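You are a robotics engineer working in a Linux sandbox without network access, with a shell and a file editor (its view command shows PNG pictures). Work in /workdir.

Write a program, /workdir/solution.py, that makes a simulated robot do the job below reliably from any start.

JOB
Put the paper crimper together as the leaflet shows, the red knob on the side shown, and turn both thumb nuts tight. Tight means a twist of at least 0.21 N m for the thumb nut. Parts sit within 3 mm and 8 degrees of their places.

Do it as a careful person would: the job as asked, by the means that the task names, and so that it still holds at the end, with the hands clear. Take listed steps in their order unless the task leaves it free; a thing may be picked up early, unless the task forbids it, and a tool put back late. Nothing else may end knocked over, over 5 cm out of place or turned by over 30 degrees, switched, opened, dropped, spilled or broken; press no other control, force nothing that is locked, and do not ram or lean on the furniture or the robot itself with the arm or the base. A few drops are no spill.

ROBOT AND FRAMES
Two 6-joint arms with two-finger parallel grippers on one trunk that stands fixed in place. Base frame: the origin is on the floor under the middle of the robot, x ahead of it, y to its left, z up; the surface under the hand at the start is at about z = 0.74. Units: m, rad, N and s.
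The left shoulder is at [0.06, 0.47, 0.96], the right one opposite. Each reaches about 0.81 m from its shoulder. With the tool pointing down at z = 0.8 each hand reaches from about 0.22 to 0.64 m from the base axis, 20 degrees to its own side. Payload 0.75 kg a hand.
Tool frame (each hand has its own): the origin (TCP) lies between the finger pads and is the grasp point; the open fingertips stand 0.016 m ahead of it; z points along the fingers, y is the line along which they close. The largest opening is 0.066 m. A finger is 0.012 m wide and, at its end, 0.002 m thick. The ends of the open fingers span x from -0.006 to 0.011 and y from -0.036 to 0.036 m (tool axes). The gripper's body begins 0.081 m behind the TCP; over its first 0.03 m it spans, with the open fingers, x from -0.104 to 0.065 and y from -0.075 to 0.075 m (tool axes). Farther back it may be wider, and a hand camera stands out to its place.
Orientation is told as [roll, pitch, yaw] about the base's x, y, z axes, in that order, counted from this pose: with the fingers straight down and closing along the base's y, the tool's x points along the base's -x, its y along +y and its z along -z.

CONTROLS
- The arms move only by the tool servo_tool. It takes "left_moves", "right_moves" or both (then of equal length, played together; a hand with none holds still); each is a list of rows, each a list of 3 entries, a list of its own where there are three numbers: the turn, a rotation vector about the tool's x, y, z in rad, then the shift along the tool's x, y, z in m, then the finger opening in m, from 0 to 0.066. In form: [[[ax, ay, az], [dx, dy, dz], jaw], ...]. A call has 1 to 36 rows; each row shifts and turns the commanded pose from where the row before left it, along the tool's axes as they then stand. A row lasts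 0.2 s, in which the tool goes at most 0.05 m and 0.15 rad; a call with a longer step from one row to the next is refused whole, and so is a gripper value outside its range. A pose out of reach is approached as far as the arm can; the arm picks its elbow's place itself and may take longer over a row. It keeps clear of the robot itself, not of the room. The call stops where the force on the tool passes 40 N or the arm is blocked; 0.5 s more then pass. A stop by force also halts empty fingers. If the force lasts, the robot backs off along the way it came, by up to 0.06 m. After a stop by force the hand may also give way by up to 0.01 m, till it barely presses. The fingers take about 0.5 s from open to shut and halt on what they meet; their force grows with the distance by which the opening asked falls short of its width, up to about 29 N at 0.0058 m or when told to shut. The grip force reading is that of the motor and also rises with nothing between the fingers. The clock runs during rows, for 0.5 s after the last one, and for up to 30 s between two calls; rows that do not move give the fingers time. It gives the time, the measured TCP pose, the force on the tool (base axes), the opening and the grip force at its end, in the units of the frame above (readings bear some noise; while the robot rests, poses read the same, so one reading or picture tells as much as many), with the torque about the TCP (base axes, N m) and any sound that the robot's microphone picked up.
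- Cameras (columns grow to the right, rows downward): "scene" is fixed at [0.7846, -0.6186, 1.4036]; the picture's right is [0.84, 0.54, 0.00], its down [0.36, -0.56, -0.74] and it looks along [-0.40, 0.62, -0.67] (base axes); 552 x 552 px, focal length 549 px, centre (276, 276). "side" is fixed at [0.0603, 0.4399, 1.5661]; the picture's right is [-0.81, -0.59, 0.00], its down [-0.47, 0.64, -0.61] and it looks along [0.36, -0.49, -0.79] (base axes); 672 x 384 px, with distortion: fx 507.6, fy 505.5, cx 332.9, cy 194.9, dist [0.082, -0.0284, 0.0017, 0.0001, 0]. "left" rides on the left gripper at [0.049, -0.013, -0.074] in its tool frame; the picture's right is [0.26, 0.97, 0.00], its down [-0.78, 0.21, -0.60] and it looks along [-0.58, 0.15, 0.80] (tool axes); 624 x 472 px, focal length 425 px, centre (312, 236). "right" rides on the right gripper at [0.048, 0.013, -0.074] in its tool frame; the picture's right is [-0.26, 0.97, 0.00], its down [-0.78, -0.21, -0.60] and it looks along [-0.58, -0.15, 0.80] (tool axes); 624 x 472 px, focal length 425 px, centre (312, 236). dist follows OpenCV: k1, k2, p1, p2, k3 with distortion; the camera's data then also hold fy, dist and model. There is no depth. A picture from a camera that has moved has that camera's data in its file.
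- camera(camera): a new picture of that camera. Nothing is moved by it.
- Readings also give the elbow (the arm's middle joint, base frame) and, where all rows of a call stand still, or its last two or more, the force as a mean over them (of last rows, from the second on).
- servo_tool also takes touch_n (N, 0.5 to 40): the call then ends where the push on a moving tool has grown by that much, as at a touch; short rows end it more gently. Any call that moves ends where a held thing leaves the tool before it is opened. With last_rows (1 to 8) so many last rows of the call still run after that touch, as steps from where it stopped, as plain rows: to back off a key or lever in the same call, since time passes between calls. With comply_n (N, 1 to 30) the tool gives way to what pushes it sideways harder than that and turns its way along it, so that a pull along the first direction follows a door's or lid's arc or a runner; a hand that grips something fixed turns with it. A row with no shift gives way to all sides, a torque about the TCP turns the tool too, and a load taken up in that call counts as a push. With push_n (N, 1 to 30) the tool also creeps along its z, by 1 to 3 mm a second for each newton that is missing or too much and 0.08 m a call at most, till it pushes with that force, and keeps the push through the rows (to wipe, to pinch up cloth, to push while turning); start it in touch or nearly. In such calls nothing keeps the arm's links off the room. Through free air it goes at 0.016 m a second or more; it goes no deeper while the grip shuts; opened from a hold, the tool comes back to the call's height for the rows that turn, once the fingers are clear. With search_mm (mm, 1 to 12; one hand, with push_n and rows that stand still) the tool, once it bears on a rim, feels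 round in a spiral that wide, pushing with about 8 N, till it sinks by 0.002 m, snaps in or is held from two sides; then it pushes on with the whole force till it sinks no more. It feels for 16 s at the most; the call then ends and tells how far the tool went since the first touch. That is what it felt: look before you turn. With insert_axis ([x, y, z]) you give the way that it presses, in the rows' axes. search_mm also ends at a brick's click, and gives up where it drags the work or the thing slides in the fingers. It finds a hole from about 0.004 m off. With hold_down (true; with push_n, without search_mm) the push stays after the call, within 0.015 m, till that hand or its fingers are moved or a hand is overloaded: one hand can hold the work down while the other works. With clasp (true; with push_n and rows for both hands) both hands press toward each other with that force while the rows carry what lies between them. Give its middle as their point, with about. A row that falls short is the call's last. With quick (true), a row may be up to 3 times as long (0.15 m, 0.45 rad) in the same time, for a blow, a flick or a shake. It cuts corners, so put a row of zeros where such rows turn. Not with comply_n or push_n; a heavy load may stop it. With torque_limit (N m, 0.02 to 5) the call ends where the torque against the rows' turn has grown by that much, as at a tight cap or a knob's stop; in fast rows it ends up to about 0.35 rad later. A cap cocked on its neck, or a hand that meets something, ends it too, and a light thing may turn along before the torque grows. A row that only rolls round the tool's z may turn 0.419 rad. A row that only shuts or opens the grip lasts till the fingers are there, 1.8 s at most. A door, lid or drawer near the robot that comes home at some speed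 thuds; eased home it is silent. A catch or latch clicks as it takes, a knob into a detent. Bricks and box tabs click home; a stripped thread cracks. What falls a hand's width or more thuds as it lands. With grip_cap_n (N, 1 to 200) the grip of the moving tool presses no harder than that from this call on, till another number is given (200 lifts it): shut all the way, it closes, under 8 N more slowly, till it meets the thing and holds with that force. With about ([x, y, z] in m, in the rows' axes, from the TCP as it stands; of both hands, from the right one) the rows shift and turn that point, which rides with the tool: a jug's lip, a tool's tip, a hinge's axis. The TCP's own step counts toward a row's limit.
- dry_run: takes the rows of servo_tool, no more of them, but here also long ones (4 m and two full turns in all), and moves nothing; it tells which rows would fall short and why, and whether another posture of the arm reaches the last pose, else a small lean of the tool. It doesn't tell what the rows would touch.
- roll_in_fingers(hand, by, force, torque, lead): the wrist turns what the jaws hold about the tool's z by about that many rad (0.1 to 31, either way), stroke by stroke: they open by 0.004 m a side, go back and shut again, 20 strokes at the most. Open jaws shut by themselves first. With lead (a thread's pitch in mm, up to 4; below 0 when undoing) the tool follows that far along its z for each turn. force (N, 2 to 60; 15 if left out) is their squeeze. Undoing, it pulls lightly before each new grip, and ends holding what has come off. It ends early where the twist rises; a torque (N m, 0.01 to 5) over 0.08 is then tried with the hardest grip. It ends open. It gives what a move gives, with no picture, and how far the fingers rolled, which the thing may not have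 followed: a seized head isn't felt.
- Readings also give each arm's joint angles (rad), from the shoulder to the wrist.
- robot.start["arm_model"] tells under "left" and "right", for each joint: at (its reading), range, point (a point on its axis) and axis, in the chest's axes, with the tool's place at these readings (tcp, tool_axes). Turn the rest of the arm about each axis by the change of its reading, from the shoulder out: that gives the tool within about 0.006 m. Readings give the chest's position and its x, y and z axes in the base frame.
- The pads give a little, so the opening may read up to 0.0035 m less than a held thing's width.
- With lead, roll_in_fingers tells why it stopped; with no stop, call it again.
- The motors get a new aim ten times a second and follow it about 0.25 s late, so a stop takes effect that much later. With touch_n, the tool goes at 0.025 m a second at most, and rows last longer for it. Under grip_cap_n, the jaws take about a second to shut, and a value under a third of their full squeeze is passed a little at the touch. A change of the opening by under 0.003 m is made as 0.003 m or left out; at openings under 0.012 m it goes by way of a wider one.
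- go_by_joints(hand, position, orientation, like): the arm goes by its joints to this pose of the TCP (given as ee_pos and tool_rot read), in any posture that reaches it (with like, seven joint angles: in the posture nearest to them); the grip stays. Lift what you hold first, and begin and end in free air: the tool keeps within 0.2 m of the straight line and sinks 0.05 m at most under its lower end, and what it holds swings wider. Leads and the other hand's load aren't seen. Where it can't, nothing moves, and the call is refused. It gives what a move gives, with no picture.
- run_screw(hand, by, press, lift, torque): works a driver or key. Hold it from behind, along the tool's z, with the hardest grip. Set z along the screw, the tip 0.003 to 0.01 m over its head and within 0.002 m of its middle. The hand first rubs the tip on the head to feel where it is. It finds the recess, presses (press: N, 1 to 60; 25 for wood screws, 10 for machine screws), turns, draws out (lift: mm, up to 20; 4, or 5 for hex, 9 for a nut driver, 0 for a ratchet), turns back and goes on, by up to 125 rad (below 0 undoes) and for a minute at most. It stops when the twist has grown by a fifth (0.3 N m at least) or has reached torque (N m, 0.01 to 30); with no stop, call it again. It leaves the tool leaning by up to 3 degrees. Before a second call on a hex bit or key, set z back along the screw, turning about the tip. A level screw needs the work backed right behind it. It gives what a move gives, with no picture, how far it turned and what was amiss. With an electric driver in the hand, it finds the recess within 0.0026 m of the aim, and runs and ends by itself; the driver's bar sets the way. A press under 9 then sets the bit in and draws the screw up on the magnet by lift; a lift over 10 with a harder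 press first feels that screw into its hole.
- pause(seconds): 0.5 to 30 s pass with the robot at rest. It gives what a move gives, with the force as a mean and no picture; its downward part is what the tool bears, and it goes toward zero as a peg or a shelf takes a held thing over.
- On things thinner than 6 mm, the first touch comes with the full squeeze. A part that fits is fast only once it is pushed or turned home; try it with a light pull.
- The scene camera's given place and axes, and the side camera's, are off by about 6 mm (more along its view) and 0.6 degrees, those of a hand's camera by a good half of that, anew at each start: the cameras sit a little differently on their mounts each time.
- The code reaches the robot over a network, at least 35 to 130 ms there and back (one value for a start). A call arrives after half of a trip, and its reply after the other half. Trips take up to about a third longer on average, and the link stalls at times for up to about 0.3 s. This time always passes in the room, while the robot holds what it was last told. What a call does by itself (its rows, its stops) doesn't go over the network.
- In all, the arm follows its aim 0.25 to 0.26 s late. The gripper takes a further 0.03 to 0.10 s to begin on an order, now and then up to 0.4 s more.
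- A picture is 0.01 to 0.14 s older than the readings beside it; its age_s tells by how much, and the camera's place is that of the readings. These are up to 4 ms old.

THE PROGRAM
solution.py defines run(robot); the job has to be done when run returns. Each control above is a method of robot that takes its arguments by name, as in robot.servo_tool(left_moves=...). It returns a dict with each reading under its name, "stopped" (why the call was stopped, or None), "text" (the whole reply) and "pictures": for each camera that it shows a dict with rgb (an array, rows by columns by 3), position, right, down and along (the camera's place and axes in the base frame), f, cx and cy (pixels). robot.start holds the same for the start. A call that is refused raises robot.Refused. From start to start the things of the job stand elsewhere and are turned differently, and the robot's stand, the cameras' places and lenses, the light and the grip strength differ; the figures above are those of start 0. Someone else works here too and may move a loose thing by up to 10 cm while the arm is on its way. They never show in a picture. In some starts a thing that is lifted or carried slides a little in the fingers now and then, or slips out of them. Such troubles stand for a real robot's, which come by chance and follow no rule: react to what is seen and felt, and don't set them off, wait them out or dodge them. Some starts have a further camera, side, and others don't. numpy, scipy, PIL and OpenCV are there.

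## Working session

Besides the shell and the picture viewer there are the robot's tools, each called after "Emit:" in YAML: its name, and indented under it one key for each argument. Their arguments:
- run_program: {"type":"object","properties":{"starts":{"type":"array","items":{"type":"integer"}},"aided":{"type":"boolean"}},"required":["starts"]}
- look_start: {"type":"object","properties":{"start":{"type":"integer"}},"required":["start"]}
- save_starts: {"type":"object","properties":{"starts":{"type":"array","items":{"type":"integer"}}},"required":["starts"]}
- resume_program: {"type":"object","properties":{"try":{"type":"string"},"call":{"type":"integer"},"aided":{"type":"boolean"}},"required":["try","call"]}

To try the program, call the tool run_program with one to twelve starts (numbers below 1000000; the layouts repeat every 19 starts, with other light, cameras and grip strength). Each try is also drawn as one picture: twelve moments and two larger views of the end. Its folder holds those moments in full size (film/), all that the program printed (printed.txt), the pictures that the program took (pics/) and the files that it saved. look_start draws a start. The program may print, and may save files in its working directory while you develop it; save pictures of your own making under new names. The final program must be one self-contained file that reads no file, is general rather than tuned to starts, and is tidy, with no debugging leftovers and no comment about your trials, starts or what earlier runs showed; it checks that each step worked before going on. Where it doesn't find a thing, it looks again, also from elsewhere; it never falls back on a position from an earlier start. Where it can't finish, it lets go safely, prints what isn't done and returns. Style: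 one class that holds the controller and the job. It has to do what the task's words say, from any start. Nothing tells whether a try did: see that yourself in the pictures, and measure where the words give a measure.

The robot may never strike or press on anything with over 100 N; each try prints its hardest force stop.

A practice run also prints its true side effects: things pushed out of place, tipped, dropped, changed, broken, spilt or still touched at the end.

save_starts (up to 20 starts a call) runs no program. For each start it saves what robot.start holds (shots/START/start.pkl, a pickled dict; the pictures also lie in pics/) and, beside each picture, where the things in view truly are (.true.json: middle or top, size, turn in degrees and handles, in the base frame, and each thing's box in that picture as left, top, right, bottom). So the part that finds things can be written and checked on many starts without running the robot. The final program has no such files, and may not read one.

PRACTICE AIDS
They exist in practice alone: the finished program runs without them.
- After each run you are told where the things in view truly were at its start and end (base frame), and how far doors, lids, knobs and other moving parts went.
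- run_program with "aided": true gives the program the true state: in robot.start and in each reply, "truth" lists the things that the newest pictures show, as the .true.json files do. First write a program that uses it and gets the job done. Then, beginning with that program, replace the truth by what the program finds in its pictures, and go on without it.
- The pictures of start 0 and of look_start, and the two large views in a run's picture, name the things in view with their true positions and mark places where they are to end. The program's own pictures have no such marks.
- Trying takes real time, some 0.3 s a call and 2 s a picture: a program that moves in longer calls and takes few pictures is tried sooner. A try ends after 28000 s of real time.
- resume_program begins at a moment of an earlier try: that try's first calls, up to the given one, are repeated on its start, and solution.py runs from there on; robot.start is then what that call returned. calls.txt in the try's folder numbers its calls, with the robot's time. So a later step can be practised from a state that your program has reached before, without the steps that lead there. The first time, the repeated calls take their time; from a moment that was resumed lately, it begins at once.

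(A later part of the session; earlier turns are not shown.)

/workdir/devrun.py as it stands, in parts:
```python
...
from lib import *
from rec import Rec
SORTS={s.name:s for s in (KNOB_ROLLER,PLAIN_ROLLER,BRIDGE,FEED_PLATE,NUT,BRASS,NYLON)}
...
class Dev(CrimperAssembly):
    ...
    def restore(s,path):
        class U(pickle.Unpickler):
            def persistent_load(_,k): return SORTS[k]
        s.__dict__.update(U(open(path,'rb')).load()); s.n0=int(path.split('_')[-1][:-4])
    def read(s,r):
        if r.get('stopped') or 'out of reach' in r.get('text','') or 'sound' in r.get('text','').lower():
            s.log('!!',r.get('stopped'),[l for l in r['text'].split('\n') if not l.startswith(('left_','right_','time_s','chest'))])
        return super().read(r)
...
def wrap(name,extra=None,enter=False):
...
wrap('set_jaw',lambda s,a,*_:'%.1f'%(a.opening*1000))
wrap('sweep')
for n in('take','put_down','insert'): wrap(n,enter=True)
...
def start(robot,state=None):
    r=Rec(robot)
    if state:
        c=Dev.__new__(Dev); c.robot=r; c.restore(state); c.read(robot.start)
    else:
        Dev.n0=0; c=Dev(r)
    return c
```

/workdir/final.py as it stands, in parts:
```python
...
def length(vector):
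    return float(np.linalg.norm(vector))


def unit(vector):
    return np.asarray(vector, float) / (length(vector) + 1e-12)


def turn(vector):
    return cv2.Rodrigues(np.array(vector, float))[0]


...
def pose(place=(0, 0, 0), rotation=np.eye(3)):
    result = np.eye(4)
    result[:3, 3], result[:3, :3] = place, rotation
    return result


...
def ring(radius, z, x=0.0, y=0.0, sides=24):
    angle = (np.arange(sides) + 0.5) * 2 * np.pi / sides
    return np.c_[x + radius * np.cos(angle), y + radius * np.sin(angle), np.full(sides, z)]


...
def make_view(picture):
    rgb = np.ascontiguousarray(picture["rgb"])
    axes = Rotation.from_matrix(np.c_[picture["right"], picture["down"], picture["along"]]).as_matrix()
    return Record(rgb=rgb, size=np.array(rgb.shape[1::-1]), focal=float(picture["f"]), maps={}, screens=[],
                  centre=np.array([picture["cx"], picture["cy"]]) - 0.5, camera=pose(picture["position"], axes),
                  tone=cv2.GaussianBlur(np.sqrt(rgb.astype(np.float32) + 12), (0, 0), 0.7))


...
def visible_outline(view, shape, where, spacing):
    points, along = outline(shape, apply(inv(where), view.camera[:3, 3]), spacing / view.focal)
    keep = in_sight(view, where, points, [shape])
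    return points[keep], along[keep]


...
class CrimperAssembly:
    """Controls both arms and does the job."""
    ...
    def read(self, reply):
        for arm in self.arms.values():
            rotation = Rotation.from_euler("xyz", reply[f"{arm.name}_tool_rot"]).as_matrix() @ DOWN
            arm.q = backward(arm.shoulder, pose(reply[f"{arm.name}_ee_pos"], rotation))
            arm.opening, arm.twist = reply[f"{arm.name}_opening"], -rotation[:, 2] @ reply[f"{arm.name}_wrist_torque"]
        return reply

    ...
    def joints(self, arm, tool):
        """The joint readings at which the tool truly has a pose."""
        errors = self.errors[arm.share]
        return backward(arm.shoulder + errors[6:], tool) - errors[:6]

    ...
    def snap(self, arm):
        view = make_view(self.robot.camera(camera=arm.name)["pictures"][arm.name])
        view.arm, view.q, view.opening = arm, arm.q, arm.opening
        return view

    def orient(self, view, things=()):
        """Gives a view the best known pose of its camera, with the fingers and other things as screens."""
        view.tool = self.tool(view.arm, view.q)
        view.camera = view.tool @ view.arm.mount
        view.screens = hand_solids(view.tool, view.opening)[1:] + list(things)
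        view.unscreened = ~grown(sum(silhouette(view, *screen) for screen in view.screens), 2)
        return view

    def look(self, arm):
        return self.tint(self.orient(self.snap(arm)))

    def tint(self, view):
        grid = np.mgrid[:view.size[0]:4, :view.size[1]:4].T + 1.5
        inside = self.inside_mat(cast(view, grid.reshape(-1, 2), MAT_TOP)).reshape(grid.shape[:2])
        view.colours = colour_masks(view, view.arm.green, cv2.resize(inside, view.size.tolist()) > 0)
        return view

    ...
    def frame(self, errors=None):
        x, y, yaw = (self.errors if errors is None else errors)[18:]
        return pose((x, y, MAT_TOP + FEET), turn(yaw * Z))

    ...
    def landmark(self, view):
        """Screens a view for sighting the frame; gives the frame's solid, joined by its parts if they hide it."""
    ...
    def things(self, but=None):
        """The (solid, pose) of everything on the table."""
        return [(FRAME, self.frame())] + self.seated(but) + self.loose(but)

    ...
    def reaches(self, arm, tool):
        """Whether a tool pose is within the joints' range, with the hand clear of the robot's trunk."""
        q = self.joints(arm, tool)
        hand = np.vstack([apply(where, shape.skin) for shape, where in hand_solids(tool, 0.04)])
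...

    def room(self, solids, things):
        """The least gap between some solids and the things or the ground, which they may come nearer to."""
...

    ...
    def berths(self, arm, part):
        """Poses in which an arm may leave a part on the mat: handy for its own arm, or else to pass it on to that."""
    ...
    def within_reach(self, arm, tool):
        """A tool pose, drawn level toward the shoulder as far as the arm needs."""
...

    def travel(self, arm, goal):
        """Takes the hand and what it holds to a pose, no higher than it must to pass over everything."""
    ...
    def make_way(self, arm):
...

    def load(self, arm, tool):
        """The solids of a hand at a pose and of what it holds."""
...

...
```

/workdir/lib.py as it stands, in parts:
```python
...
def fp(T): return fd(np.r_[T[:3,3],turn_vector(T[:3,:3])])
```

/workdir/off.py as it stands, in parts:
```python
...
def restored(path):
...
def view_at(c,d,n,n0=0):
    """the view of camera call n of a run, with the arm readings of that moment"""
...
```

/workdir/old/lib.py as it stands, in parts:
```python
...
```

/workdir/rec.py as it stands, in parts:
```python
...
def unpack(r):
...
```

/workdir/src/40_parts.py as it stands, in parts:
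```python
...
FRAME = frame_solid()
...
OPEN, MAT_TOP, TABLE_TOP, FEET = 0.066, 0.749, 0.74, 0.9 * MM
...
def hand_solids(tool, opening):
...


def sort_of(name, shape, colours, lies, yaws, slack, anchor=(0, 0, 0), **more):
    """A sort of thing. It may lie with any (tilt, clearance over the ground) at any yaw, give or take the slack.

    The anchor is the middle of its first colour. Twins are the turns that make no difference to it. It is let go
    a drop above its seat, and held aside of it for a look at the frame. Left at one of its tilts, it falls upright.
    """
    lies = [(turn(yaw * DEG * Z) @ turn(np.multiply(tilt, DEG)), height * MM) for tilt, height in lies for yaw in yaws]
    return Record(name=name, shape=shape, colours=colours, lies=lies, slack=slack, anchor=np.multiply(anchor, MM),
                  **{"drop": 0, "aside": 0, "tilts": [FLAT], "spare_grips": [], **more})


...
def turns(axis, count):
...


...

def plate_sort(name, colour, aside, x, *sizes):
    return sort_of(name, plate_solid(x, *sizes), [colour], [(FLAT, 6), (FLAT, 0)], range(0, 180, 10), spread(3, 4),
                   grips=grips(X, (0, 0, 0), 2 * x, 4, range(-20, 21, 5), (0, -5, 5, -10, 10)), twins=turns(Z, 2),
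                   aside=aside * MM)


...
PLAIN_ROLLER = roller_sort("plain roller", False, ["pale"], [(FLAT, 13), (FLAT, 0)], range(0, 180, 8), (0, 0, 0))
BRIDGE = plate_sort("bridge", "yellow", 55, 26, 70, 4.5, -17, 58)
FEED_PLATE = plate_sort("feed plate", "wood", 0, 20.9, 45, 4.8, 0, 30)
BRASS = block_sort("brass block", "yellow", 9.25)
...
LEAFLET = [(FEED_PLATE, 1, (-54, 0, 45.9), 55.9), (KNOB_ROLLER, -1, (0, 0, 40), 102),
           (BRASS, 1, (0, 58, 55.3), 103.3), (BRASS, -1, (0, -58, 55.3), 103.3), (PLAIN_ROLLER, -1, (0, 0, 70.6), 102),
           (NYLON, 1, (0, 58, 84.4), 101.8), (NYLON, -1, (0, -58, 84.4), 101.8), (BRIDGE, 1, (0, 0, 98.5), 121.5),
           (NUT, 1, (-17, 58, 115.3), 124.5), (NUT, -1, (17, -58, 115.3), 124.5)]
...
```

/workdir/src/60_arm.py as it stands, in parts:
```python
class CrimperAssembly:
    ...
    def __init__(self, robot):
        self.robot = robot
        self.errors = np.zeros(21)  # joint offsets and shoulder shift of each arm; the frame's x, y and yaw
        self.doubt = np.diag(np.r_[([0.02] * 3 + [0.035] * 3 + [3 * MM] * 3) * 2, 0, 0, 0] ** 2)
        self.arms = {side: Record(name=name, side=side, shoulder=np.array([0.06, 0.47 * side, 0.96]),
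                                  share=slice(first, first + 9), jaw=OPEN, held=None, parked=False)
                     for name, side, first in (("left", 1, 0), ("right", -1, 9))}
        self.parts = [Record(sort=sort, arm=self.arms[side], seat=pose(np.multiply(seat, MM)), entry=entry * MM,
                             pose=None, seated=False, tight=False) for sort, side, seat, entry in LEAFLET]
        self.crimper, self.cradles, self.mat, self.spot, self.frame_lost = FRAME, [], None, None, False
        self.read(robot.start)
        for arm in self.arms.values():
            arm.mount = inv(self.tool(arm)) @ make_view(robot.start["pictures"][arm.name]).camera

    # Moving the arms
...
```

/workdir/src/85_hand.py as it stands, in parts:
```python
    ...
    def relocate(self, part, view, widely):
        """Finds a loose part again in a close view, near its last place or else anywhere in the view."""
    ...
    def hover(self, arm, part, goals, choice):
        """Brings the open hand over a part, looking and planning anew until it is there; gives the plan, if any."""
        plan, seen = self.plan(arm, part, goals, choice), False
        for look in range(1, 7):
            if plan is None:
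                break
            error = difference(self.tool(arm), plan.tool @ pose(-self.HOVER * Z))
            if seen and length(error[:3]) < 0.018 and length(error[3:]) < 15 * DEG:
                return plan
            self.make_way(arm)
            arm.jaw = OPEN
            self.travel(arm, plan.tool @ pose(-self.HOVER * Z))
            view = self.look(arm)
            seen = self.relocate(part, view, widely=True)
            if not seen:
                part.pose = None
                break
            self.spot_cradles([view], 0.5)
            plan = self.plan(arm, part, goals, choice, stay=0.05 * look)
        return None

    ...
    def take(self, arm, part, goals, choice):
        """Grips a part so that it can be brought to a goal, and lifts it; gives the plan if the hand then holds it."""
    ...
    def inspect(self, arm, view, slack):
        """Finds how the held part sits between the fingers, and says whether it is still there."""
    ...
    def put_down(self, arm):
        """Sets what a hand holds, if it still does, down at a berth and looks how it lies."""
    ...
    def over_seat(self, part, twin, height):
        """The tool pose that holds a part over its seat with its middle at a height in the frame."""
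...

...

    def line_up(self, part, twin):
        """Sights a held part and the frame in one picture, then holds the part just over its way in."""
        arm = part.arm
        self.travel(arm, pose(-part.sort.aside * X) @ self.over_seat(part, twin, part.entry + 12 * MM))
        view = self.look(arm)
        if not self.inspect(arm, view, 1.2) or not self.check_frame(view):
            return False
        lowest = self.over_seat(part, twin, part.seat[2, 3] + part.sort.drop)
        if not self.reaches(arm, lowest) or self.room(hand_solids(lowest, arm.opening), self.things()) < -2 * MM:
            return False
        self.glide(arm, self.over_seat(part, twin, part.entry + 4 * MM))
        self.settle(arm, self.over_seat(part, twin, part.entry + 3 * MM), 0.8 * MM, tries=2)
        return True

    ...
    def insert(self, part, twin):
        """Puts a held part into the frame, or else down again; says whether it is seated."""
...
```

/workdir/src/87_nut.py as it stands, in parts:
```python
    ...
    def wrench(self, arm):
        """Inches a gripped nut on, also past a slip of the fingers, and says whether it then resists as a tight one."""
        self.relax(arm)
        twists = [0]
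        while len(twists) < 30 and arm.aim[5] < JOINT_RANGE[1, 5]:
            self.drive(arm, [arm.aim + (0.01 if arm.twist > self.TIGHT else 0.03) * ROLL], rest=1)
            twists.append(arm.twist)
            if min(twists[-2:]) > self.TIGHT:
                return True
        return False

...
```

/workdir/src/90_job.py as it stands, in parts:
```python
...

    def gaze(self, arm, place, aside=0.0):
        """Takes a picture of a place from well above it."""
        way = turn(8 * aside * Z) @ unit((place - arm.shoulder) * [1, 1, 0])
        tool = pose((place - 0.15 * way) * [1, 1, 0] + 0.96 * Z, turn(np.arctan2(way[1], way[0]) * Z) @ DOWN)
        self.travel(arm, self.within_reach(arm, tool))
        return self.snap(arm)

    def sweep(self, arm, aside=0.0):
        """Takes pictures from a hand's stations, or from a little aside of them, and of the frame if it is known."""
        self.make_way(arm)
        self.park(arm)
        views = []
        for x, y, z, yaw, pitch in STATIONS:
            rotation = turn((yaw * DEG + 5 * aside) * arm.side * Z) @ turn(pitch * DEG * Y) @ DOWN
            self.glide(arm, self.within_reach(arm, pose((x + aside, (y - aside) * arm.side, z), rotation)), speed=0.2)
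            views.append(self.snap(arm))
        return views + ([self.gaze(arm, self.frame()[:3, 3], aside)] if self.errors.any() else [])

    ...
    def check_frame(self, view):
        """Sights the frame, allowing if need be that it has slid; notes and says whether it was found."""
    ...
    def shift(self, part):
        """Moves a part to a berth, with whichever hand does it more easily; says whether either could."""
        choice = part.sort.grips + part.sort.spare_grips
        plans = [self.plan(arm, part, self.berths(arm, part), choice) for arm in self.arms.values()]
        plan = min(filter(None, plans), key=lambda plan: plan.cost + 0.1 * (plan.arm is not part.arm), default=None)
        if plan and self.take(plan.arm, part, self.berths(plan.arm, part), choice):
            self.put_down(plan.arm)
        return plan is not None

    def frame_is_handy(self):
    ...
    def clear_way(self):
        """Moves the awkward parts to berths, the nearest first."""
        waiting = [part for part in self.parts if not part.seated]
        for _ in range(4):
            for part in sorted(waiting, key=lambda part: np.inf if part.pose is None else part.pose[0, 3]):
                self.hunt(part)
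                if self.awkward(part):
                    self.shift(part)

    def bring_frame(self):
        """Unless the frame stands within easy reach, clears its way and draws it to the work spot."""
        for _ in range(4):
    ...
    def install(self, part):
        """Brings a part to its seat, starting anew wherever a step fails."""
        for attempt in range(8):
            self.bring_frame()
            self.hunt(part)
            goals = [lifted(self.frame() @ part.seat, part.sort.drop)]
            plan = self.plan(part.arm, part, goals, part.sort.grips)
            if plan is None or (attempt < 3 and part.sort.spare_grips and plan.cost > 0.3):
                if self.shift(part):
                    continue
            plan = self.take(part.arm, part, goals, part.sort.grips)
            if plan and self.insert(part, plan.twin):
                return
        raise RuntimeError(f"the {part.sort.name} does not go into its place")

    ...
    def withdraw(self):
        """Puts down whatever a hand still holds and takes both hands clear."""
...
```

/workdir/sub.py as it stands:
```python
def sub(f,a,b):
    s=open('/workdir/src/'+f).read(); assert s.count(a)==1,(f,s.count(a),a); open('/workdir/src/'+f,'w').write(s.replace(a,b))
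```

```bash
cd /workdir && grep -n -B8 -A22 "left the tool" runs/034_start3/log.txt | head -60 | cut -c1-170; grep -n -B6 -A6 "left the tool" runs/035_start1/log.txt | head -30 | cut -c1-170
```

```text
211- 124   211    settle l [292 181 771] 0.0012 -> True [-1.0 0.1 0.3][0.0 0.0 -0.1]
212- 124   211   close_in l brass.l plan c-0.01 lean 1>0 at [291 178 757] -> True 
213- 125   212   set_jaw l 0 -> True 19.7
214- 126   213   glide l [294 181 805] -> True [-0.2 0.4 2.5][-0.2 -0.0 -0.1]
215- 127   213   inspect l  2.5000 -> True [3.2 0.5 14.6][-0.1 -179.7 0.1]
216- 127   213     fit m0.67 n361 [0.7 0.5 -0.9][0.1 0.3 0.1] f0.98 s0.93
217- 127   213  take l brass.l   -> plan c-0.01 lean 1>0 at [291 178 757] 
218- 127   213  >insert brass.l [0 0 0]
219: 128   216     !! stopped in row 8 (left hand): the held thing left the tool; the commanded pose is now the measured one ["left joints allow a turn about the tool's z
220- 128   216    travel l [421 64 880] -> False [113.5 -101.2 -35.6][-0.6 -0.4 -57.0]
221- 129   216    inspect l  1.2000 -> False [3.2 0.5 14.6][-0.1 -179.7 0.1]
222- 129   216   line_up brass.l [0 0 0] -> False 
223- 129   216   >put_down l
224- 129   216   put_down l -> None 
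225- 129   216  insert brass.l [0 0 0] -> False 
226- 130   220   travel l [240 420 1000] -> True [-1.5 0.3 -3.0][0.6 0.5 0.0]
227- 132   223   glide l [240 340 980] -> True [0.3 -2.2 0.8][-0.2 -0.2 0.2]
228- 134   225   glide l [240 100 980] -> True [-0.6 -1.2 0.6][-0.3 -0.1 0.1]
229- 136   228   glide l [360 170 950] -> True [1.1 0.3 -0.7][0.2 0.0 -0.1]
230- 138   230   glide l [420 400 970] -> True [2.1 1.5 0.0][0.0 0.2 0.0]
231- 140   232   glide l [450 240 960] -> True [1.4 -0.1 -0.9][0.2 0.2 -0.1]
232- 142   236   travel l [326 125 960] -> True [0.8 1.5 -0.5][0.0 -0.0 0.3]
233- 143   236  sweep l 0 ->  
234- 143   236  plan l brass.l   -> plan c0.01 lean 5>0 at [287 180 758] 
235- 143   236  >take l brass.l  
236- 143   236    plan l brass.l   -> plan c0.01 lean 5>0 at [287 180 758] 
237- 144   240    travel l [279 178 832] -> True [-1.0 0.9 0.4][-0.2 -0.1 -0.0]
238- 145   240    relocate brass.l  -> True [286.3 179.6 756.9][0.6 0.7 62.3]
239- 145   240    plan l brass.l   -> plan c-0.01 lean 1>0 at [286 180 757] 
240- 145   240   hover l brass.l   -> plan c-0.01 lean 1>0 at [286 180 757] 
241- 146   243    glide l [285 176 788] -> True [-0.7 0.3 -0.2][0.2 0.0 0.0]
--
685- 545   939  settle r [435 -50 875] 0.0012 -> False [-0.7 -0.0 -6.8][-0.6 0.3 -0.3]
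686- 547   940  set_jaw r 0 -> True 0.0
687- 549   942  set_jaw r 0.0420 -> True 41.8
688- 550   943  orbit r -2.0500 -> True jaw 41.8 T 0.02 z 139.2
689- 551   943  sight_nut thumb.r -> True z 109.6 frame [421.2 7.2 0.5]
690- 552   944  glide r [435 -50 875] -> True [-1.1 -1.7 -13.1][-1.0 1.0 -0.9]
691- 555   947  settle r [435 -50 875] 0.0012 -> False [0.5 -0.8 -6.4][-0.7 0.7 -0.4]
692- 557   949  set_jaw r 0 -> True 24.3
693: 558   951   !! stopped in row 4 (right hand): the held thing left the tool; the commanded pose is now the measured one ["right joints allow a turn about the tool's z
694- 558   951  orbit r 2.0500 -> False jaw 0.0 T 0.01 z 137.3
695- 588   982  wrench r -> False 
696- 590   984  set_jaw r 0.0420 -> True 42.1
697- 591   986  orbit r -2.0500 -> True jaw 42.1 T -0.04 z 153.3
698- 592   986  sight_nut thumb.r -> True z 109.5 frame [424.1 7.3 0.5]
699- 593   988  glide r [438 -50 875] -> True [-2.7 -3.1 -14.5][-1.3 1.2 -0.4]
700- 596   991  settle r [438 -50 875] 0.0012 -> False [-0.4 0.3 -6.1][-0.2 0.3 -0.1]
701- 598   993  set_jaw r 0 -> True 25.9
702: 599   994   !! stopped in row 2 (right hand): the held thing left the tool; the commanded pose is now the measured one ["right joints allow a turn about the tool's z
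703- 599   994  orbit r 2.0500 -> False jaw 0.0 T -0.00 z 138.4
704- 629  1025  wrench r -> False 
705- 631  1027  set_jaw r 0.0420 -> True 41.8
706- 632  1029  orbit r -2.0500 -> True jaw 41.8 T -0.04 z 154.2
707- 633  1029  sight_nut thumb.r -> True z 109.5 frame [431.0 10.6 0.5]
708- 634  1031  glide r [445 -46 875] -> True [-2.5 -1.9 -14.7][-1.0 1.1 -0.3]
709- 637  1034  settle r [445 -46 875] 0.0012 -> False [-1.6 -1.5 -6.6][-0.5 0.7 0.1]
710- 639  1036  set_jaw r 0 -> True 0.0
711- 641  1038  set_jaw r 0.0420 -> True 41.8
712- 642  1038  orbit r -2.0500 -> True jaw 41.8 T 0.02 z 149.8
44-  31    80    glide l [397 -41 785] -> True [-1.4 -0.0 -1.5][-0.2 0.5 0.1]
45-  32    80    relocate brass.l  -> True [391.9 -61.4 754.1][-1.3 -0.1 -9.0]
46-  33    82    glide l [395 -46 765] -> True [0.2 0.2 -1.5][-0.1 0.5 0.4]
47-  33    82    settle l [395 -46 765] 0.0012 -> True [0.2 0.2 -1.5][-0.1 0.5 0.4]
48-  33    82   close_in l brass.l plan c0.21 lean 19>5 at [392 -61 758] -> True 
49-  34    83   set_jaw l 0 -> True 21.1
50:  35    85    !! stopped in row 3 (left hand): the held thing left the tool; the commanded pose is now the measured one ["left joints allow a turn about the tool's z o
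51-  35    85   glide l [396 -47 801] -> False [-0.1 0.2 -1.6][-0.2 -0.1 0.3]
52-  36    85   inspect l  2.5000 -> False [9.8 0.0 16.0][-116.4 116.4 -20.5]
53-  37    86    set_jaw l 0.0318 -> True 32.0
54-  38    88    glide l [402 -29 860] -> True [0.2 -0.9 5.4][-0.2 -0.1 0.0]
55-  38    88   let_go l 0.0318 0.0600 -> None 
56-  38    88  take l brass.l   -> None 
```

```bash
cd /workdir && cat > e.py <<'E'
from off import *
def table(d,state,n,idx,held):
    c=restored(d+'/state_%d.pkl'%state); v=view_at(c,d,n); p=c.parts[idx]; a=p.arm; p.pose=None
    a.held=Record(part=p,pose=held,width=.052)
    tool=pose(p.sort.aside*X)@c.tool(a); t0=time.time()
    print(d,p.sort.name)
    for dx in (-.09,-.06,-.03,0,.03,.06,.09):
        row=''
        for dy in (-.09,-.06,-.03,0,.03,.06,.09):
            t=pose((dx,dy,0))@tool; v.q=c.joints(a,t); s=c.landmark(v)
            row+='%4d%s%s'%(len(visible_outline(v,s,c.frame(),3.0)[0]),'F' if s is FRAME else 'c',' ' if c.reaches(a,t) else '!')
        print('%4d'%(dx*1000),row)
    print(time.time()-t0)
import re
def auto(d,word,idx):
    L=open(d+'/log.txt').read().split('\n')
    i=[k for k,l in enumerate(L) if '>install '+word in l][0]; state=int(L[i].split()[0])
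    j=[k for k,l in enumerate(L) if k>i and 'inspect' in l and '1.2000' in l][0]
    m=re.findall(r'\[(.*?)\]',L[j]); h=pose(np.array(m[0].split(),float)*MM,turn(np.array(m[1].split(),float)*DEG))
    table(d,state,int(L[j].split()[0]),idx,h)
auto('runs/037_start20','bridge.l',7); auto('runs/037_start27','bridge.l',7); auto('runs/037_start36','feed.l',0);auto('runs/037_start20','plain.r',4);auto('runs/037_start27','thumb.l',8)
E
./py e.py
```

```text
runs/037_start20 bridge
 -90  148F! 185F  121c   71c  109c  163F   10c 
 -60  156F! 209F! 214c   87c   24c  123F   18c 
 -30  215F! 238F!  82c   38c   24c   54c    2c 
   0  226F! 115c! 111c!  77c   56c   76c   67c 
  30  121c! 138c! 159c! 223c! 135c  187c  145F 
  60  163c! 132F! 307c! 224c! 160c! 143F  387c 
  90  161F! 298c! 243c! 160c! 254c! 137F! 125F 
2.917715311050415
runs/037_start27 bridge
 -90  111F! 113F   89c   74c  180c  173F    2c 
 -60  209F! 223F! 104F  119c   82c  143F    8c 
 -30  189F! 142F! 159c! 100c   50c   97c   11c 
   0  129F! 153c!  43c!  45c   48c   34c   22c 
  30  117F!  76c!  68c! 126c!  65c  122c  111F 
  60   72c!  92c! 150c! 228c! 154c! 119F  342c 
  90  144c! 108F! 238c! 153c! 244c! 103F! 318c!
3.099417209625244
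runs/037_start36 feed plate
 -90    0c!   0c    0c    0c    0c    0c    0c 
 -60    0c!   0c    0c    0c    0c    0c    0c 
 -30    0c!   0c!   2c   17c   29c   31c   34c 
   0    0c!   0c!   4c   28c   43c   41c   49c 
  30    0c!   0c!  11c!  55c   56c  146F   50c 
  60    0c!  37c! 101F! 165F! 168F  124F    3c 
  90   59c!  88c! 198F! 332F! 380F!  77c    4c 
1.2079782485961914
runs/037_start20 plain roller
 -90  193c  155F  287c  151c  179c  160F  169F!
 -60  302c  254F  132F  203c  118F  353F  247F!
 -30  326c  248F  235c  163c  190F  336F! 403F!
   0  136F  141F  174c  102F  219F! 254F! 354F!
  30  161F  134F  300c  386c! 249F! 319F! 299F!
  60  282F  284F  440c! 356c! 133F! 285F! 405F!
  90  207F  302F! 211F! 409c! 353c! 154F! 324F!
2.9885804653167725
runs/037_start27 thumb nut
 -90  224c  322c  128F   48c    0c    0c    0c 
 -60  187c! 207c  116F  107F    0c    0c    0c 
 -30  113c! 147c! 203c  109F   13c    0c    0c 
   0  171c! 192c! 136c  143c   82c    0c    0c 
  30  173c! 235c! 194c! 268c  141c    0c    0c 
  60  276c! 221c! 211c! 109F! 161c   14c    0c 
  90  247c! 184c! 114F! 109F! 119c!  44c    0c 
1.9232773780822754
```

```bash
cd /workdir && cat > e.py <<'E'
from sub import sub
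sub('src/85_hand.py','''    def line_up(self, part, twin):
        """Sights a held part and the frame in one picture, then holds the part just over its way in."""
        arm = part.arm
        self.travel(arm, pose(-part.sort.aside * X) @ self.over_seat(part, twin, part.entry + 12 * MM))
        view = self.look(arm)
        if not self.inspect(arm, view, 1.2) or not self.check_frame(view):
            return False
        lowest = self.over_seat(part, twin, part.seat[2, 3] + part.sort.drop)
        if not self.reaches(arm, lowest) or self.room(hand_solids(lowest, arm.opening), self.things()) < -2 * MM:
            return False
''','''    def vantages(self, arm, tool):
        """Poses at and about a given one, best first, from which the camera sees the frame past the hand's load."""
        def merit(shift):
            there = pose(shift) @ tool
            if length(shift) and (not self.reaches(arm, there) or self.room(self.load(arm, there), self.things()) < 0.01):
                return -np.inf
            view = Record(**vars(arm.view), arm=arm, q=self.joints(arm, there), opening=arm.opening)
            shape = self.landmark(view)
            count = len(visible_outline(view, shape, self.frame(), 3.0)[0])
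            return min(count * (1 if shape is FRAME else 0.75), 160) - 800 * length(shift)

        shifts = np.vstack([np.zeros(3), MM * ring(35, 20, sides=8), MM * ring(70, 20, sides=12)])
        return [pose(shift) @ tool for shift in sorted(shifts, key=merit, reverse=True)[:3]]

    def line_up(self, part, twin):
        """Sights a held part and the frame in one picture, then holds the part just over its way in."""
        arm = part.arm
        for vantage in self.vantages(arm, self.over_seat(part, twin, part.entry + 12 * MM)):
            self.travel(arm, vantage)
            view = self.look(arm)
            if not self.inspect(arm, view, 1.2):
                return False
            if self.check_frame(view):
                break
        lowest = self.over_seat(part, twin, part.seat[2, 3] + part.sort.drop)
        if (self.frame_lost or not self.reaches(arm, lowest)
                or self.room(hand_solids(lowest, arm.opening), self.things()) < -2 * MM):
            return False
        if length((lowest - self.tool(arm))[:2, 3]) > 0.01:
            self.travel(arm, self.over_seat(part, twin, part.entry + 12 * MM))
''')
sub('src/60_arm.py','''            arm.mount = inv(self.tool(arm)) @ make_view(robot.start["pictures"][arm.name]).camera
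''','''            arm.view = make_view(robot.start["pictures"][arm.name])
            arm.mount = inv(self.tool(arm)) @ arm.view.camera
''')
sub('src/40_parts.py','''It is let go
    a drop above its seat, and held aside of it for a look at the frame. Left at one of its tilts, it falls upright.''','''It is let go
    a drop above its seat. Left at one of its tilts, it falls upright.''')
sub('src/40_parts.py','"drop": 0, "aside": 0, ','"drop": 0, ')
sub('src/40_parts.py','def plate_sort(name, colour, aside, x, *sizes):','def plate_sort(name, colour, x, *sizes):')
sub('src/40_parts.py''',''', twins=turns(Z, 2),
                   aside=aside * MM)''',''', twins=turns(Z, 2))''')
sub('src/40_parts.py','"yellow", 55, 26,','"yellow", 26,')
sub('src/40_parts.py','"wood", 0, 20.9,','"wood", 20.9,')
sub('src/87_nut.py','''        while len(twists) < 30 and arm.aim[5] < JOINT_RANGE[1, 5]:''','''        while len(twists) < 30 and arm.aim[5] < JOINT_RANGE[1, 5] and arm.opening > 0.02:''')
sub('src/90_job.py','''    def gaze(self, arm, place, aside=0.0):
        """Takes a picture of a place from well above it."""
        way = turn(8 * aside * Z) @ unit((place - arm.shoulder) * [1, 1, 0])
        tool = pose((place - 0.15 * way) * [1, 1, 0] + 0.96 * Z, turn(np.arctan2(way[1], way[0]) * Z) @ DOWN)
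        self.travel(arm, self.within_reach(arm, tool))
        return self.snap(arm)
''','''    def gaze(self, arm, place, aside, height):
        """Takes a picture of a place from a height above it."""
        way = turn(8 * aside * Z) @ unit((place - arm.shoulder) * [1, 1, 0])
        tool = pose(place + height * (Z - 0.72 * way), turn(np.arctan2(way[1], way[0]) * Z) @ DOWN)
        self.travel(arm, self.within_reach(arm, tool))
        return self.snap(arm)

    def study(self, part):
        """Looks at a part from close by, each time from another side, and forgets its place if it is not there."""
        arm = min(self.arms.values(), key=lambda arm: length(part.pose[:3, 3] - arm.shoulder))
        self.make_way(arm)
        arm.jaw, part.studied = OPEN, part.studied + 1
        view = self.gaze(arm, part.pose[:3, 3], 0.06 * (part.studied % 3 - 1), 0.13)
        if not self.relocate(part, self.tint(self.orient(view)), widely=True):
            part.pose = None
''')
sub('src/90_job.py','self.gaze(arm, self.frame()[:3, 3], aside)]','self.gaze(arm, self.frame()[:3, 3], aside, 0.21)]')
sub('src/60_arm.py','pose=None, seated=False, tight=False) for sort, side, seat, entry in LEAFLET]','''pose=None, studied=0, seated=False, tight=False)
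                      for sort, side, seat, entry in LEAFLET]''')
sub('src/90_job.py','''        """Moves a part to a berth, with whichever hand does it more easily; says whether either could."""''','''        """Moves a part to a berth with whichever hand does it more easily; if neither can, has a closer look at it."""''')
sub('src/90_job.py','''        if plan and self.take(plan.arm, part, self.berths(plan.arm, part), choice):
            self.put_down(plan.arm)
        return plan is not None
''','''        if plan is None:
            self.study(part)
        elif self.take(plan.arm, part, self.berths(plan.arm, part), choice):
            self.put_down(plan.arm)
''')
sub('src/90_job.py','''                if self.shift(part):
                    continue
            plan = self.take(part.arm, part, goals, part.sort.grips)
            if plan and self.insert(part, plan.twin):
                return
''','''                self.shift(part)
            elif (plan := self.take(part.arm, part, goals, part.sort.grips)) and self.insert(part, plan.twin):
                return
''')
sub('devrun.py',"s.__dict__.update(U(open(path,'rb')).load()); s.n0=int(path.split('_')[-1][:-4])","""s.__dict__.update(U(open(path,'rb')).load()); s.n0=int(path.split('_')[-1][:-4])
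        for a in s.arms.values():
            if not hasattr(a,'view'): a.view=make_view(unpack(load(os.path.dirname(path)+'/rec.pkl')[0][2])['pictures'][a.name])
        for p in s.parts: p.__dict__.setdefault('studied',0)""")
sub('devrun.py',"from rec import Rec","from rec import Rec,load,unpack")
sub('devrun.py',"wrap('sweep')","wrap('sweep'); wrap('study')")
E
./py e.py; python3 --version; ./build dev; cat > solution.py <<'E'
import sys; sys.path.insert(0,'/workdir')
from devrun import *
def run(robot):
    c=start(robot,open('/workdir/STATE').read().strip())
    c.install(c.parts[7]); c.withdraw()
E
echo /workdir/runs/037_start29/state_268.pkl > STATE
```

```text
Python 3.13.15
1513 linesTraceback (most recent call last):
  File "/workdir/e.py", line 2, in <module>
    sub('src/85_hand.py','''    def line_up(self, part, twin):
    ~~~^^^^^^^^^^^^^^^^^^^^^^^^^^^^^^^^^^^^^^^^^^^^^^^^^^^^^^^
            """Sights a held part and the frame in one picture, then holds the part just over its way in."""
            ^^^^^^^^^^^^^^^^^^^^^^^^^^^^^^^^^^^^^^^^^^^^^^^^^^^^^^^^^^^^^^^^^^^^^^^^^^^^^^^^^^^^^^^^^^^^^^^^
    ...<37 lines>...
                self.travel(arm, self.over_seat(part, twin, part.entry + 12 * MM))
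                ^^^^^^^^^^^^^^^^^^^^^^^^^^^^^^^^^^^^^^^^^^^^^^^^^^^^^^^^^^^^^^^^^^
    ''')
    ^^^^
  File "/workdir/sub.py", line 2, in sub
    s=open('/workdir/src/'+f).read(); assert s.count(a)==1,(f,s.count(a),a); open('/workdir/src/'+f,'w').write(s.replace(a,b))
      ~~~~^^^^^^^^^^^^^^^^^^^
FileNotFoundError: [Errno 2] No such file or directory: '/workdir/src/src/85_hand.py'
```

```bash
cd /workdir && sed -i "s#sub('src/#sub('#; s#sub('devrun.py'#sub('../devrun.py'#" e.py && ./py e.py; ./build; git status 2>/dev/null | head -1
```

```text
long 1166 122
1542 lines
```

```bash
cd /workdir && cat > e.py <<'E'
from sub import sub
sub('85_hand.py','''            there = pose(shift) @ tool
            if length(shift) and (not self.reaches(arm, there) or self.room(self.load(arm, there), self.things()) < 0.01):
                return -np.inf
''','''            there = pose(shift) @ tool
            if shift.any() and not (self.reaches(arm, there) and self.room(self.load(arm, there), things) > 0.01):
                return -np.inf
''')
sub('85_hand.py','''        shifts = np.vstack([np.zeros(3), MM * ring(35''','''        things = self.things()
        shifts = np.vstack([np.zeros(3), MM * ring(35''')
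E
./py e.py; ./build; cat solution.py; git init -q . 2>/dev/null; printf 'runs\nshots\npics\nv\nold\nstart0\n*.pkl\n__pycache__\n' > .gitignore; git add -A >/dev/null 2>&1; git -c user.name=a -c user.email=a@b commit -qm "vantages, study" && echo committed
```

```text
1543 lines
import sys; sys.path.insert(0,'/workdir')
from devrun import *
def run(robot):
    c=start(robot,open('/workdir/STATE').read().strip())
    c.install(c.parts[7]); c.withdraw()bash: git: command not found
```

Emit:
resume_program:
  try: "037_start29"
  call: 268

```text
start 29: the program ran to its end; ended at 510 s after 49 calls; force stops 0; side effects: none; picture: runs/038_start29/film.png
truly, at the start (base frame, m): roller with red knob middle [0.569, -0.3, 0.777], turned -90.0 degrees; plain roller middle [0.654, -0.285, 0.777], turned -90.0 degrees; brass spacer block middle [0.411, -0.143, 0.758], turned 61.0 degrees; nylon pressure block middle [0.437, -0.099, 0.757], turned -22.0 degrees; brass spacer block middle [0.393, -0.296, 0.758], turned -180.0 degrees; nylon pressure block middle [0.429, -0.026, 0.757], turned 72.0 degrees; crimper bridge middle [0.65, 0.235, 0.761], turned -90.0 degrees; feed plate middle [0.555, 0.285, 0.762], turned -90.0 degrees; thumb nut middle [0.406, 0.336, 0.756], turned 68.0 degrees; thumb nut middle [0.418, -0.383, 0.756], turned -51.0 degrees; crimper frame middle [0.568, -0.025, 0.808], turned -90.0 degrees; crimper project board middle [0.55, -0.025, 0.759], turned -90.0 degrees
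truly, at the end (base frame, m): roller with red knob middle [0.437, -0.035, 0.791], turned -91.0 degrees; plain roller middle [0.437, -0.02, 0.823], turned -91.0 degrees; brass spacer block middle [0.438, 0.039, 0.806], turned 89.0 degrees; nylon pressure block middle [0.436, -0.078, 0.838], turned -91.0 degrees; brass spacer block middle [0.436, -0.078, 0.808], turned -91.0 degrees; nylon pressure block middle [0.438, 0.038, 0.837], turned 89.0 degrees; crimper bridge middle [0.437, -0.02, 0.85], turned -91.0 degrees; feed plate middle [0.384, -0.019, 0.797], turned 89.0 degrees; thumb nut middle [0.406, 0.336, 0.756], turned 68.0 degrees; thumb nut middle [0.418, -0.383, 0.756], turned -51.0 degrees
```

```bash
cd /workdir && ./lg 29 ">install" | cut -c1-110 | head -50; mkdir -p bak && cp -r src bak/src_039 && ./build dev
```

```text
/workdir/runs/038_start29
 268   438 >install bridge.l
 268   438  plan l bridge.l   -> None 
 268   438  CHECKPOINT shift
 268   438  >shift bridge.l
 268   438   plan l bridge.l   -> None 
 268   438   plan r bridge.l   -> None 
 269   445    travel r [240 -420 1000] -> True [0.4 0.6 0.2][0.0 0.0 0.2]
 271   450    travel l [569 277 885] -> True [1.4 1.4 0.2][-0.1 0.4 -0.3]
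 272   450    relocate bridge.l  -> True [651.8 239.6 759.3][-0.2 -0.3 0.3]
 272   450   study bridge.l -> None 
 272   450  shift bridge.l -> None [441.1 -16.8 -0.4]
 272   450  plan l bridge.l   -> plan c0.56 lean 12>11 at [652 240 759] 
 272   450  >take l bridge.l  
 272   450    plan l bridge.l   -> plan c0.56 lean 12>11 at [652 240 759] 
 273   456    travel l [639 249 829] -> True [-0.4 0.2 -0.4][0.2 0.0 -0.2]
 274   456    relocate bridge.l  -> True [651.7 239.3 759.5][0.1 0.1 0.4]
 274   456    plan l bridge.l   -> plan c0.52 lean 11>11 at [652 239 759] 
 274   456   hover l bridge.l   -> plan c0.52 lean 11>11 at [652 239 759] 
 275   459    glide l [645 246 795] -> True [0.0 0.3 -0.0][-0.1 0.3 -0.1]
 276   459    relocate bridge.l  -> True [651.3 239.4 759.3][-0.1 0.2 -179.6]
 277   461    glide l [649 244 771] -> True [-0.8 1.0 -0.8][0.2 0.6 -0.1]
 280   464    settle l [649 244 771] 0.0012 -> False [0.4 0.2 0.6][-0.0 -0.3 0.1]
 280   464   close_in l bridge.l plan c0.52 lean 11>11 at [652 239 759] -> True 
 281   465   set_jaw l 0 -> True 51.8
 282   466   glide l [646 245 806] -> True [0.5 -0.5 3.5][-0.2 -0.5 -0.0]
 283   466   inspect l  2.5000 -> True [3.6 -0.0 12.0][119.5 120.4 -5.1]
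 283   466     fit m0.97 n449 [-0.1 -0.1 -0.1][0.1 0.3 0.0] f0.48 s0.75
 283   466  take l bridge.l   -> plan c0.52 lean 11>11 at [652 239 759] 
 283   466  >insert bridge.l [0 0 0]
 284   471    travel l [390 37 915] -> True [-1.1 0.4 2.4][-0.3 -0.2 -0.2]
 285   471    inspect l  1.2000 -> True [3.7 0.0 12.1][119.4 120.3 -4.9]
 285   471      fit m0.98 n449 [0.0 0.1 -0.1][-0.1 0.0 -0.0] f0.26 s0.75
 285   471    sight_frame  -> m0.73 n169 [-0.1 -0.0 0.0][0.0 -0.0 -0.0] 
 286   474    travel l [439 -12 895] -> True [0.3 -0.7 2.2][-0.3 -0.1 0.2]
 287   474    glide l [439 -12 887] -> True [0.3 -0.6 2.6][-0.1 -0.1 0.1]
 289   476    settle l [439 -12 886] 0.0008 -> False [-0.0 -0.8 0.9][-0.2 -0.3 -0.2]
 289   476   line_up bridge.l [0 0 0] -> True 
 290   477    glide l [439 -12 872] -> True [0.6 -1.1 5.7][-0.2 -0.3 0.1]
 291   478    glide l [439 -12 860] -> True [0.3 -0.7 -0.4][-0.1 -0.0 0.1]
 291   478   lower bridge.l [0 0 0] -> True 
 292   479    set_jaw l 0.0588 -> True 58.8
 293   480    glide l [432 -8 897] -> True [-0.1 0.1 -2.2][-0.0 0.2 0.0]
 293   480   let_go l 0.0588 0.0400 -> None 
 294   480    sight_frame  -> m0.74 n147 [0.7 -0.2 -0.4][-0.0 -0.0 0.1] 
 295   482    glide l [445 1 914] -> True [1.4 -0.9 4.4][-0.2 0.1 -0.1]
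 296   482    sight_frame  -> m0.80 n166 [-0.4 0.3 -0.8][0.1 0.1 -0.0] 
 297   484    glide l [444 1 911] -> True [-0.3 0.2 -1.2][0.1 0.1 -0.0]
 297   484   check_seat bridge.l -> False 
 297   484     fit m0.99 n355 [-1.1 0.8 0.9][0.2 -0.9 -0.1] f0.13 s0.71 m0.99 n323 [-1.0 0.9 1.0][0.3 -0.9 -0.
1543 lines
```

Emit:
run_program:
  starts: [39,48,30,31,33,34,35,22,26,23,28,24]

```text
start 39: the simulator could not run this start; take another

start 48: the simulator could not run this start; take another

start 30: the simulator could not run this start; take another

start 31: the simulator could not run this start; take another

start 33: the simulator could not run this start; take another

start 34: the simulator could not run this start; take another

start 35: the simulator could not run this start; take another

start 22: the simulator could not run this start; take another

start 26: the simulator could not run this start; take another

start 23: the program ran to its end; ended at 1187 s after 607 calls; force stops 0; side effects: none; picture: runs/039_start23/film.png
truly, at the start (base frame, m): roller with red knob middle [0.469, -0.2, 0.777], turned -90.0 degrees; plain roller middle [0.554, -0.185, 0.777], turned -90.0 degrees; brass spacer block middle [0.268, -0.132, 0.751], turned -32.0 degrees; nylon pressure block middle [0.267, 0.078, 0.75], turned -52.0 degrees; brass spacer block middle [0.332, -0.009, 0.758], turned -3.0 degrees; nylon pressure block middle [0.333, 0.223, 0.757], turned 93.0 degrees; crimper bridge middle [0.55, 0.335, 0.761], turned -90.0 degrees; feed plate middle [0.455, 0.385, 0.762], turned -90.0 degrees; thumb nut middle [0.335, 0.401, 0.756], turned 71.0 degrees; thumb nut middle [0.39, -0.286, 0.756], turned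 -94.0 degrees; crimper frame middle [0.468, 0.075, 0.808], turned -90.0 degrees; crimper project board middle [0.45, 0.075, 0.759], turned -90.0 degrees
truly, at the end (base frame, m): roller with red knob middle [0.419, -0.017, 0.791], turned -93.0 degrees; plain roller middle [0.42, -0.001, 0.822], turned -93.0 degrees; brass spacer block middle [0.417, -0.06, 0.806], turned -93.0 degrees; nylon pressure block middle [0.417, -0.059, 0.836], turned -93.0 degrees; brass spacer block middle [0.422, 0.056, 0.806], turned 87.0 degrees; nylon pressure block middle [0.423, 0.056, 0.836], turned 87.0 degrees; crimper bridge middle [0.42, -0.003, 0.849], turned -93.0 degrees; feed plate middle [0.366, 0.0, 0.797], turned -93.0 degrees; thumb nut middle [0.405, 0.057, 0.861], turned 163.0 degrees; thumb nut middle [0.434, -0.061, 0.861], turned -99.0 degrees
The crimper is put together and both nuts are tight.

start 28: the simulator could not run this start; take another

start 24: the simulator could not run this start; take another
```

```bash
cd /workdir; ls -d runs/039*; for d in runs/039_*; do echo $d $(tail -1 $d/log.txt 2>/dev/null | cut -c1-90) $(ls $d | wc -l); done; free -m; df -h /workdir | tail -1; du -sh runs; ps aux --sort=-rss | head -5 | cut -c1-150; cat /sys/fs/cgroup/memory.events /sys/fs/cgroup/memory.peak /sys/fs/cgroup/memory.max 2>/dev/null
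```

```text
runs/039_start22
runs/039_start23
runs/039_start24
runs/039_start26
runs/039_start28
runs/039_start30
runs/039_start31
runs/039_start33
runs/039_start34
runs/039_start35
runs/039_start39
runs/039_start48
runs/039_start22 26 40 find_frame -> True 5
runs/039_start23 606 1186 travel l [240 420 1000] -> True [-1.4 1.5 0.4][0.0 0.2 -0.0] 27
runs/039_start24 26 39 find_frame -> True 5
runs/039_start26 26 40 find_frame -> True 5
runs/039_start28 26 40 find_frame -> True 5
runs/039_start30 26 40 find_frame -> True 5
runs/039_start31 26 40 find_frame -> True 5
runs/039_start33 26 40 find_frame -> True 5
runs/039_start34 26 40 find_frame -> True 5
runs/039_start35 26 40 find_frame -> True 5
runs/039_start39 26 39 find_frame -> True 5
runs/039_start48 26 39 find_frame -> True 5
               total        used        free      shared  buff/cache   available
Mem:            3984         366        3376          13         466        3618
Swap:              0           0           0
/dev/vda        252G  5.3G   76G   7% /
3.3G	runs
USER       PID %CPU %MEM    VSZ   RSS TTY      STAT START   TIME COMMAND
root         1  0.6  0.3  66364 13632 ?        S<Ll 04:38   2:03 /process_api --firecracker-init --addr 0.0.0.0:2024 --max-ws-buffer-size 32768 --bloc
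agent     5131  0.0  0.1   7112  4224 ?        R    10:17   0:00 ps aux --sort=-rss
agent     5133  0.0  0.0   7696  3380 ?        S    10:17   0:00 cut -c1-150
```

```bash
cd /workdir && dmesg 2>/dev/null | tail -5; cat runs/039_start22/printed.txt | tail -5; ls -la --time-style=full-iso runs/039_start22 runs/039_start24 | cut -c30-; ls -la --time-style=full-iso runs/039_start23/state_26.pkl | cut -c30-; cat t_find.py rec.py; grep -n -A3 "find_frame" runs/039_start23/log.txt | sed -n 5,12p
```

```text
4096 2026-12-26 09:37:52.906261957 +0000 .
4096 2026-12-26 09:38:15.238260954 +0000 ..
4096 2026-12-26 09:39:04.322258750 +0000 .link
1913 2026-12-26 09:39:19.594258064 +0000 log.txt
4096 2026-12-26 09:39:04.298719855 +0000 pics
   0 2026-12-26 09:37:49.214262123 +0000 printed.txt
1635 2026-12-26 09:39:04.566258739 +0000 rec.pkl
 102 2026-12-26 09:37:48.795365928 +0000 solution.py



4096 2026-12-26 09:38:20.902260700 +0000 .
4096 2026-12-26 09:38:15.238260954 +0000 ..
4096 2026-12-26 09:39:27.450257711 +0000 .link
1927 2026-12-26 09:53:50.086218971 +0000 log.txt
4096 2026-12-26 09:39:27.422438059 +0000 pics
   0 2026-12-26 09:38:14.186261001 +0000 printed.txt
5884 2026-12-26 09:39:27.622257703 +0000 rec.pkl
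 102 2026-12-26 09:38:13.716889763 +0000 solution.py
375 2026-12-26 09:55:52.698213465 +0000 runs/039_start23/state_26.pkl
from off import *
for n in sys.argv[1:]:
    d='runs/013_start'+n
    c,V=replay(d); T=truths(V); t0=time.time()
    S=[v for v in V if v.tag=='survey']
    for a in c.arms.values():
        vs=[v for v in S if v.arm is a]; c.calibrate_camera(a,vs)
        if not c.find_frame(vs): print('NO FRAME')
    c.map_mat(S); t1=time.time(); c.spot_parts(S,.6); c.spot_cradles(S,.3)
    f=[t for t in T if 'frame' in t['name']][0]['centre']; W=pose([f[0]+.0175,f[1],.749])@inv(c.frame())
    txt=''
    for p in c.parts:
        if p.pose is None: txt+=' %s:LOST'%KEY[p.sort.name]; continue
        x=apply(W@p.pose,(0,-.015*(p.sort is KNOB_ROLLER),0))
        e,t=min(((length(x-t['centre']),t) for t in T if KEY[p.sort.name] in t['name']),key=lambda z:z[0])
        txt+=' %s:%.0f'%(KEY[p.sort.name][:3],e*1000)
        if p.sort in(BRASS,NYLON):
            tl=np.degrees(np.arccos(abs(p.pose[2,2])))
            if t['tilt'] or tl>8: txt+='(%d/%d)'%(tl,t['tilt'])
    print(n,f1((c.errors[18:]-[f[0]+.0175,f[1],0])*1000,0),txt,'cr',len(c.cradles),'%.0f+%.0fs'%(t1-t0,time.time()-t1),flush=True)
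    pickle.dump({k:v for k,v in c.__dict__.items() if k!='robot'},open(d+'/state.pkl','wb'))
"""dev: recording proxy"""
import pickle,cv2,numpy as np
def pack(r):
    r=dict(r)
    if r.get('pictures'): r['pictures']={k:dict(p,rgb=cv2.imencode('.png',np.ascontiguousarray(p['rgb']),[cv2.IMWRITE_PNG_COMPRESSION,1])[1]) for k,p in r['pictures'].items()}
    return r
def unpack(r):
    r=dict(r)
    if r.get('pictures'): r['pictures']={k:dict(p,rgb=cv2.imdecode(p['rgb'],1)) for k,p in r['pictures'].items()}
    return r
class Rec:
    def __init__(s,robot):
        s._r=robot;s.start=robot.start;s.Refused=robot.Refused;s._f=open('rec.pkl','wb');s.n=0;s.tag='';s.last=robot.start;s._put('start',{},robot.start)
    def _put(s,name,kw,r): pickle.dump((name,kw,pack(r),s.tag),s._f);s._f.flush()
    def __getattr__(s,name):
        f=getattr(s._r,name)
        def call(**kw):
            r=f(**kw);s.n+=1;s._put(name,kw,r)
            if 'time_s' in r: s.last=r
            return r
        return call
def load(path):
    out=[]
    with open(path,'rb') as f:
        while True:
            try: out.append(pickle.load(f))
            except Exception: return out
--
32:  26    44 find_frame  -> True 
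33-  26    44 CHECKPOINT shift
34-  26    44 >shift brass.r
35-  26    44  plan l brass.r   -> plan c0.32 lean 23>5 at [271 -132 754] 
```

```bash
cd /workdir && cat > t_sur.py <<'E'
from off import *
import resource,cProfile,pstats
print('import',resource.getrusage(0).ru_maxrss//1024)
d=sys.argv[1]; R=[]
with open(d+'/rec.pkl','rb') as f:
    for _ in range(27): R.append(pickle.load(f))
class Rob:
    start=unpack(R[0][2]); n=0
    def __getattr__(s,name):
        def call(**k):
            Rob.n+=1; assert R[Rob.n][0]==name,(name,R[Rob.n][0]); return unpack(R[Rob.n][2])
        return call
c=CrimperAssembly(Rob()); t0=time.time()
pr=cProfile.Profile(); pr.runcall(c.survey)
print('%.0fs'%(time.time()-t0),resource.getrusage(0).ru_maxrss//1024,'MB')
for p in c.parts: print(p.sort.name,fp(p.pose) if p.pose is not None else None)
print(len(c.cradles))
if len(sys.argv)>2: pstats.Stats(pr).sort_stats('tottime').print_stats(12)
E
./py t_sur.py runs/039_start23 1 | cut -c1-130 | grep -v '^$'
```

```text
import 85
41s 460 MB
feed plate [464.5 382.0 760.4][0.8 -1.2 0.0]
knob roller [473.2 -187.7 776.8][0.7 0.0 0.0]
brass block [337.4 -10.8 757.9][0.9 -0.1 87.4]
brass block [271.5 -131.9 754.5][-11.0 -15.5 58.0]
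plain roller [559.4 -189.5 776.5][0.1 1.6 178.3]
nylon block [341.1 221.1 756.7][-0.3 0.6 3.1]
nylon block [272.3 75.0 750.1][-2.1 -22.1 33.5]
bridge [557.4 330.9 761.3][0.2 -0.7 -0.5]
thumb nut [343.6 399.0 756.4][0.3 -0.5 -1.6]
thumb nut [392.8 -287.8 756.4][0.5 -0.1 4.3]
4
         7743655 function calls (7732389 primitive calls) in 40.958 seconds
   Ordered by: internal time
   List reduced from 381 to 12 due to restriction <12>
   ncalls  tottime  percall  cumtime  percall filename:lineno(function)
     1992    5.211    0.003    8.300    0.004 /workdir/built.py:313(ranked)
    27590    3.697    0.000    6.772    0.000 /workdir/built.py:189(hides)
    55188    2.490    0.000    2.490    0.000 {method 'reduceat' of 'numpy.ufunc' objects}
     9450    2.096    0.000    5.734    0.001 /workdir/built.py:285(nearest_edges)
   178088    1.946    0.000    1.946    0.000 {method 'reduce' of 'numpy.ufunc' objects}
     4544    1.744    0.000    1.744    0.000 {matchTemplate}
      110    1.571    0.014    1.642    0.015 /workdir/built.py:370(colour_masks)
    28350    1.427    0.000    1.427    0.000 {remap}
   182143    1.093    0.000    1.093    0.000 {method 'astype' of 'numpy.ndarray' objects}
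     1383    0.963    0.001   16.299    0.012 /workdir/built.py:332(refine)
    37800    0.953    0.000    2.495    0.000 /workdir/built.py:290(<genexpr>)
```

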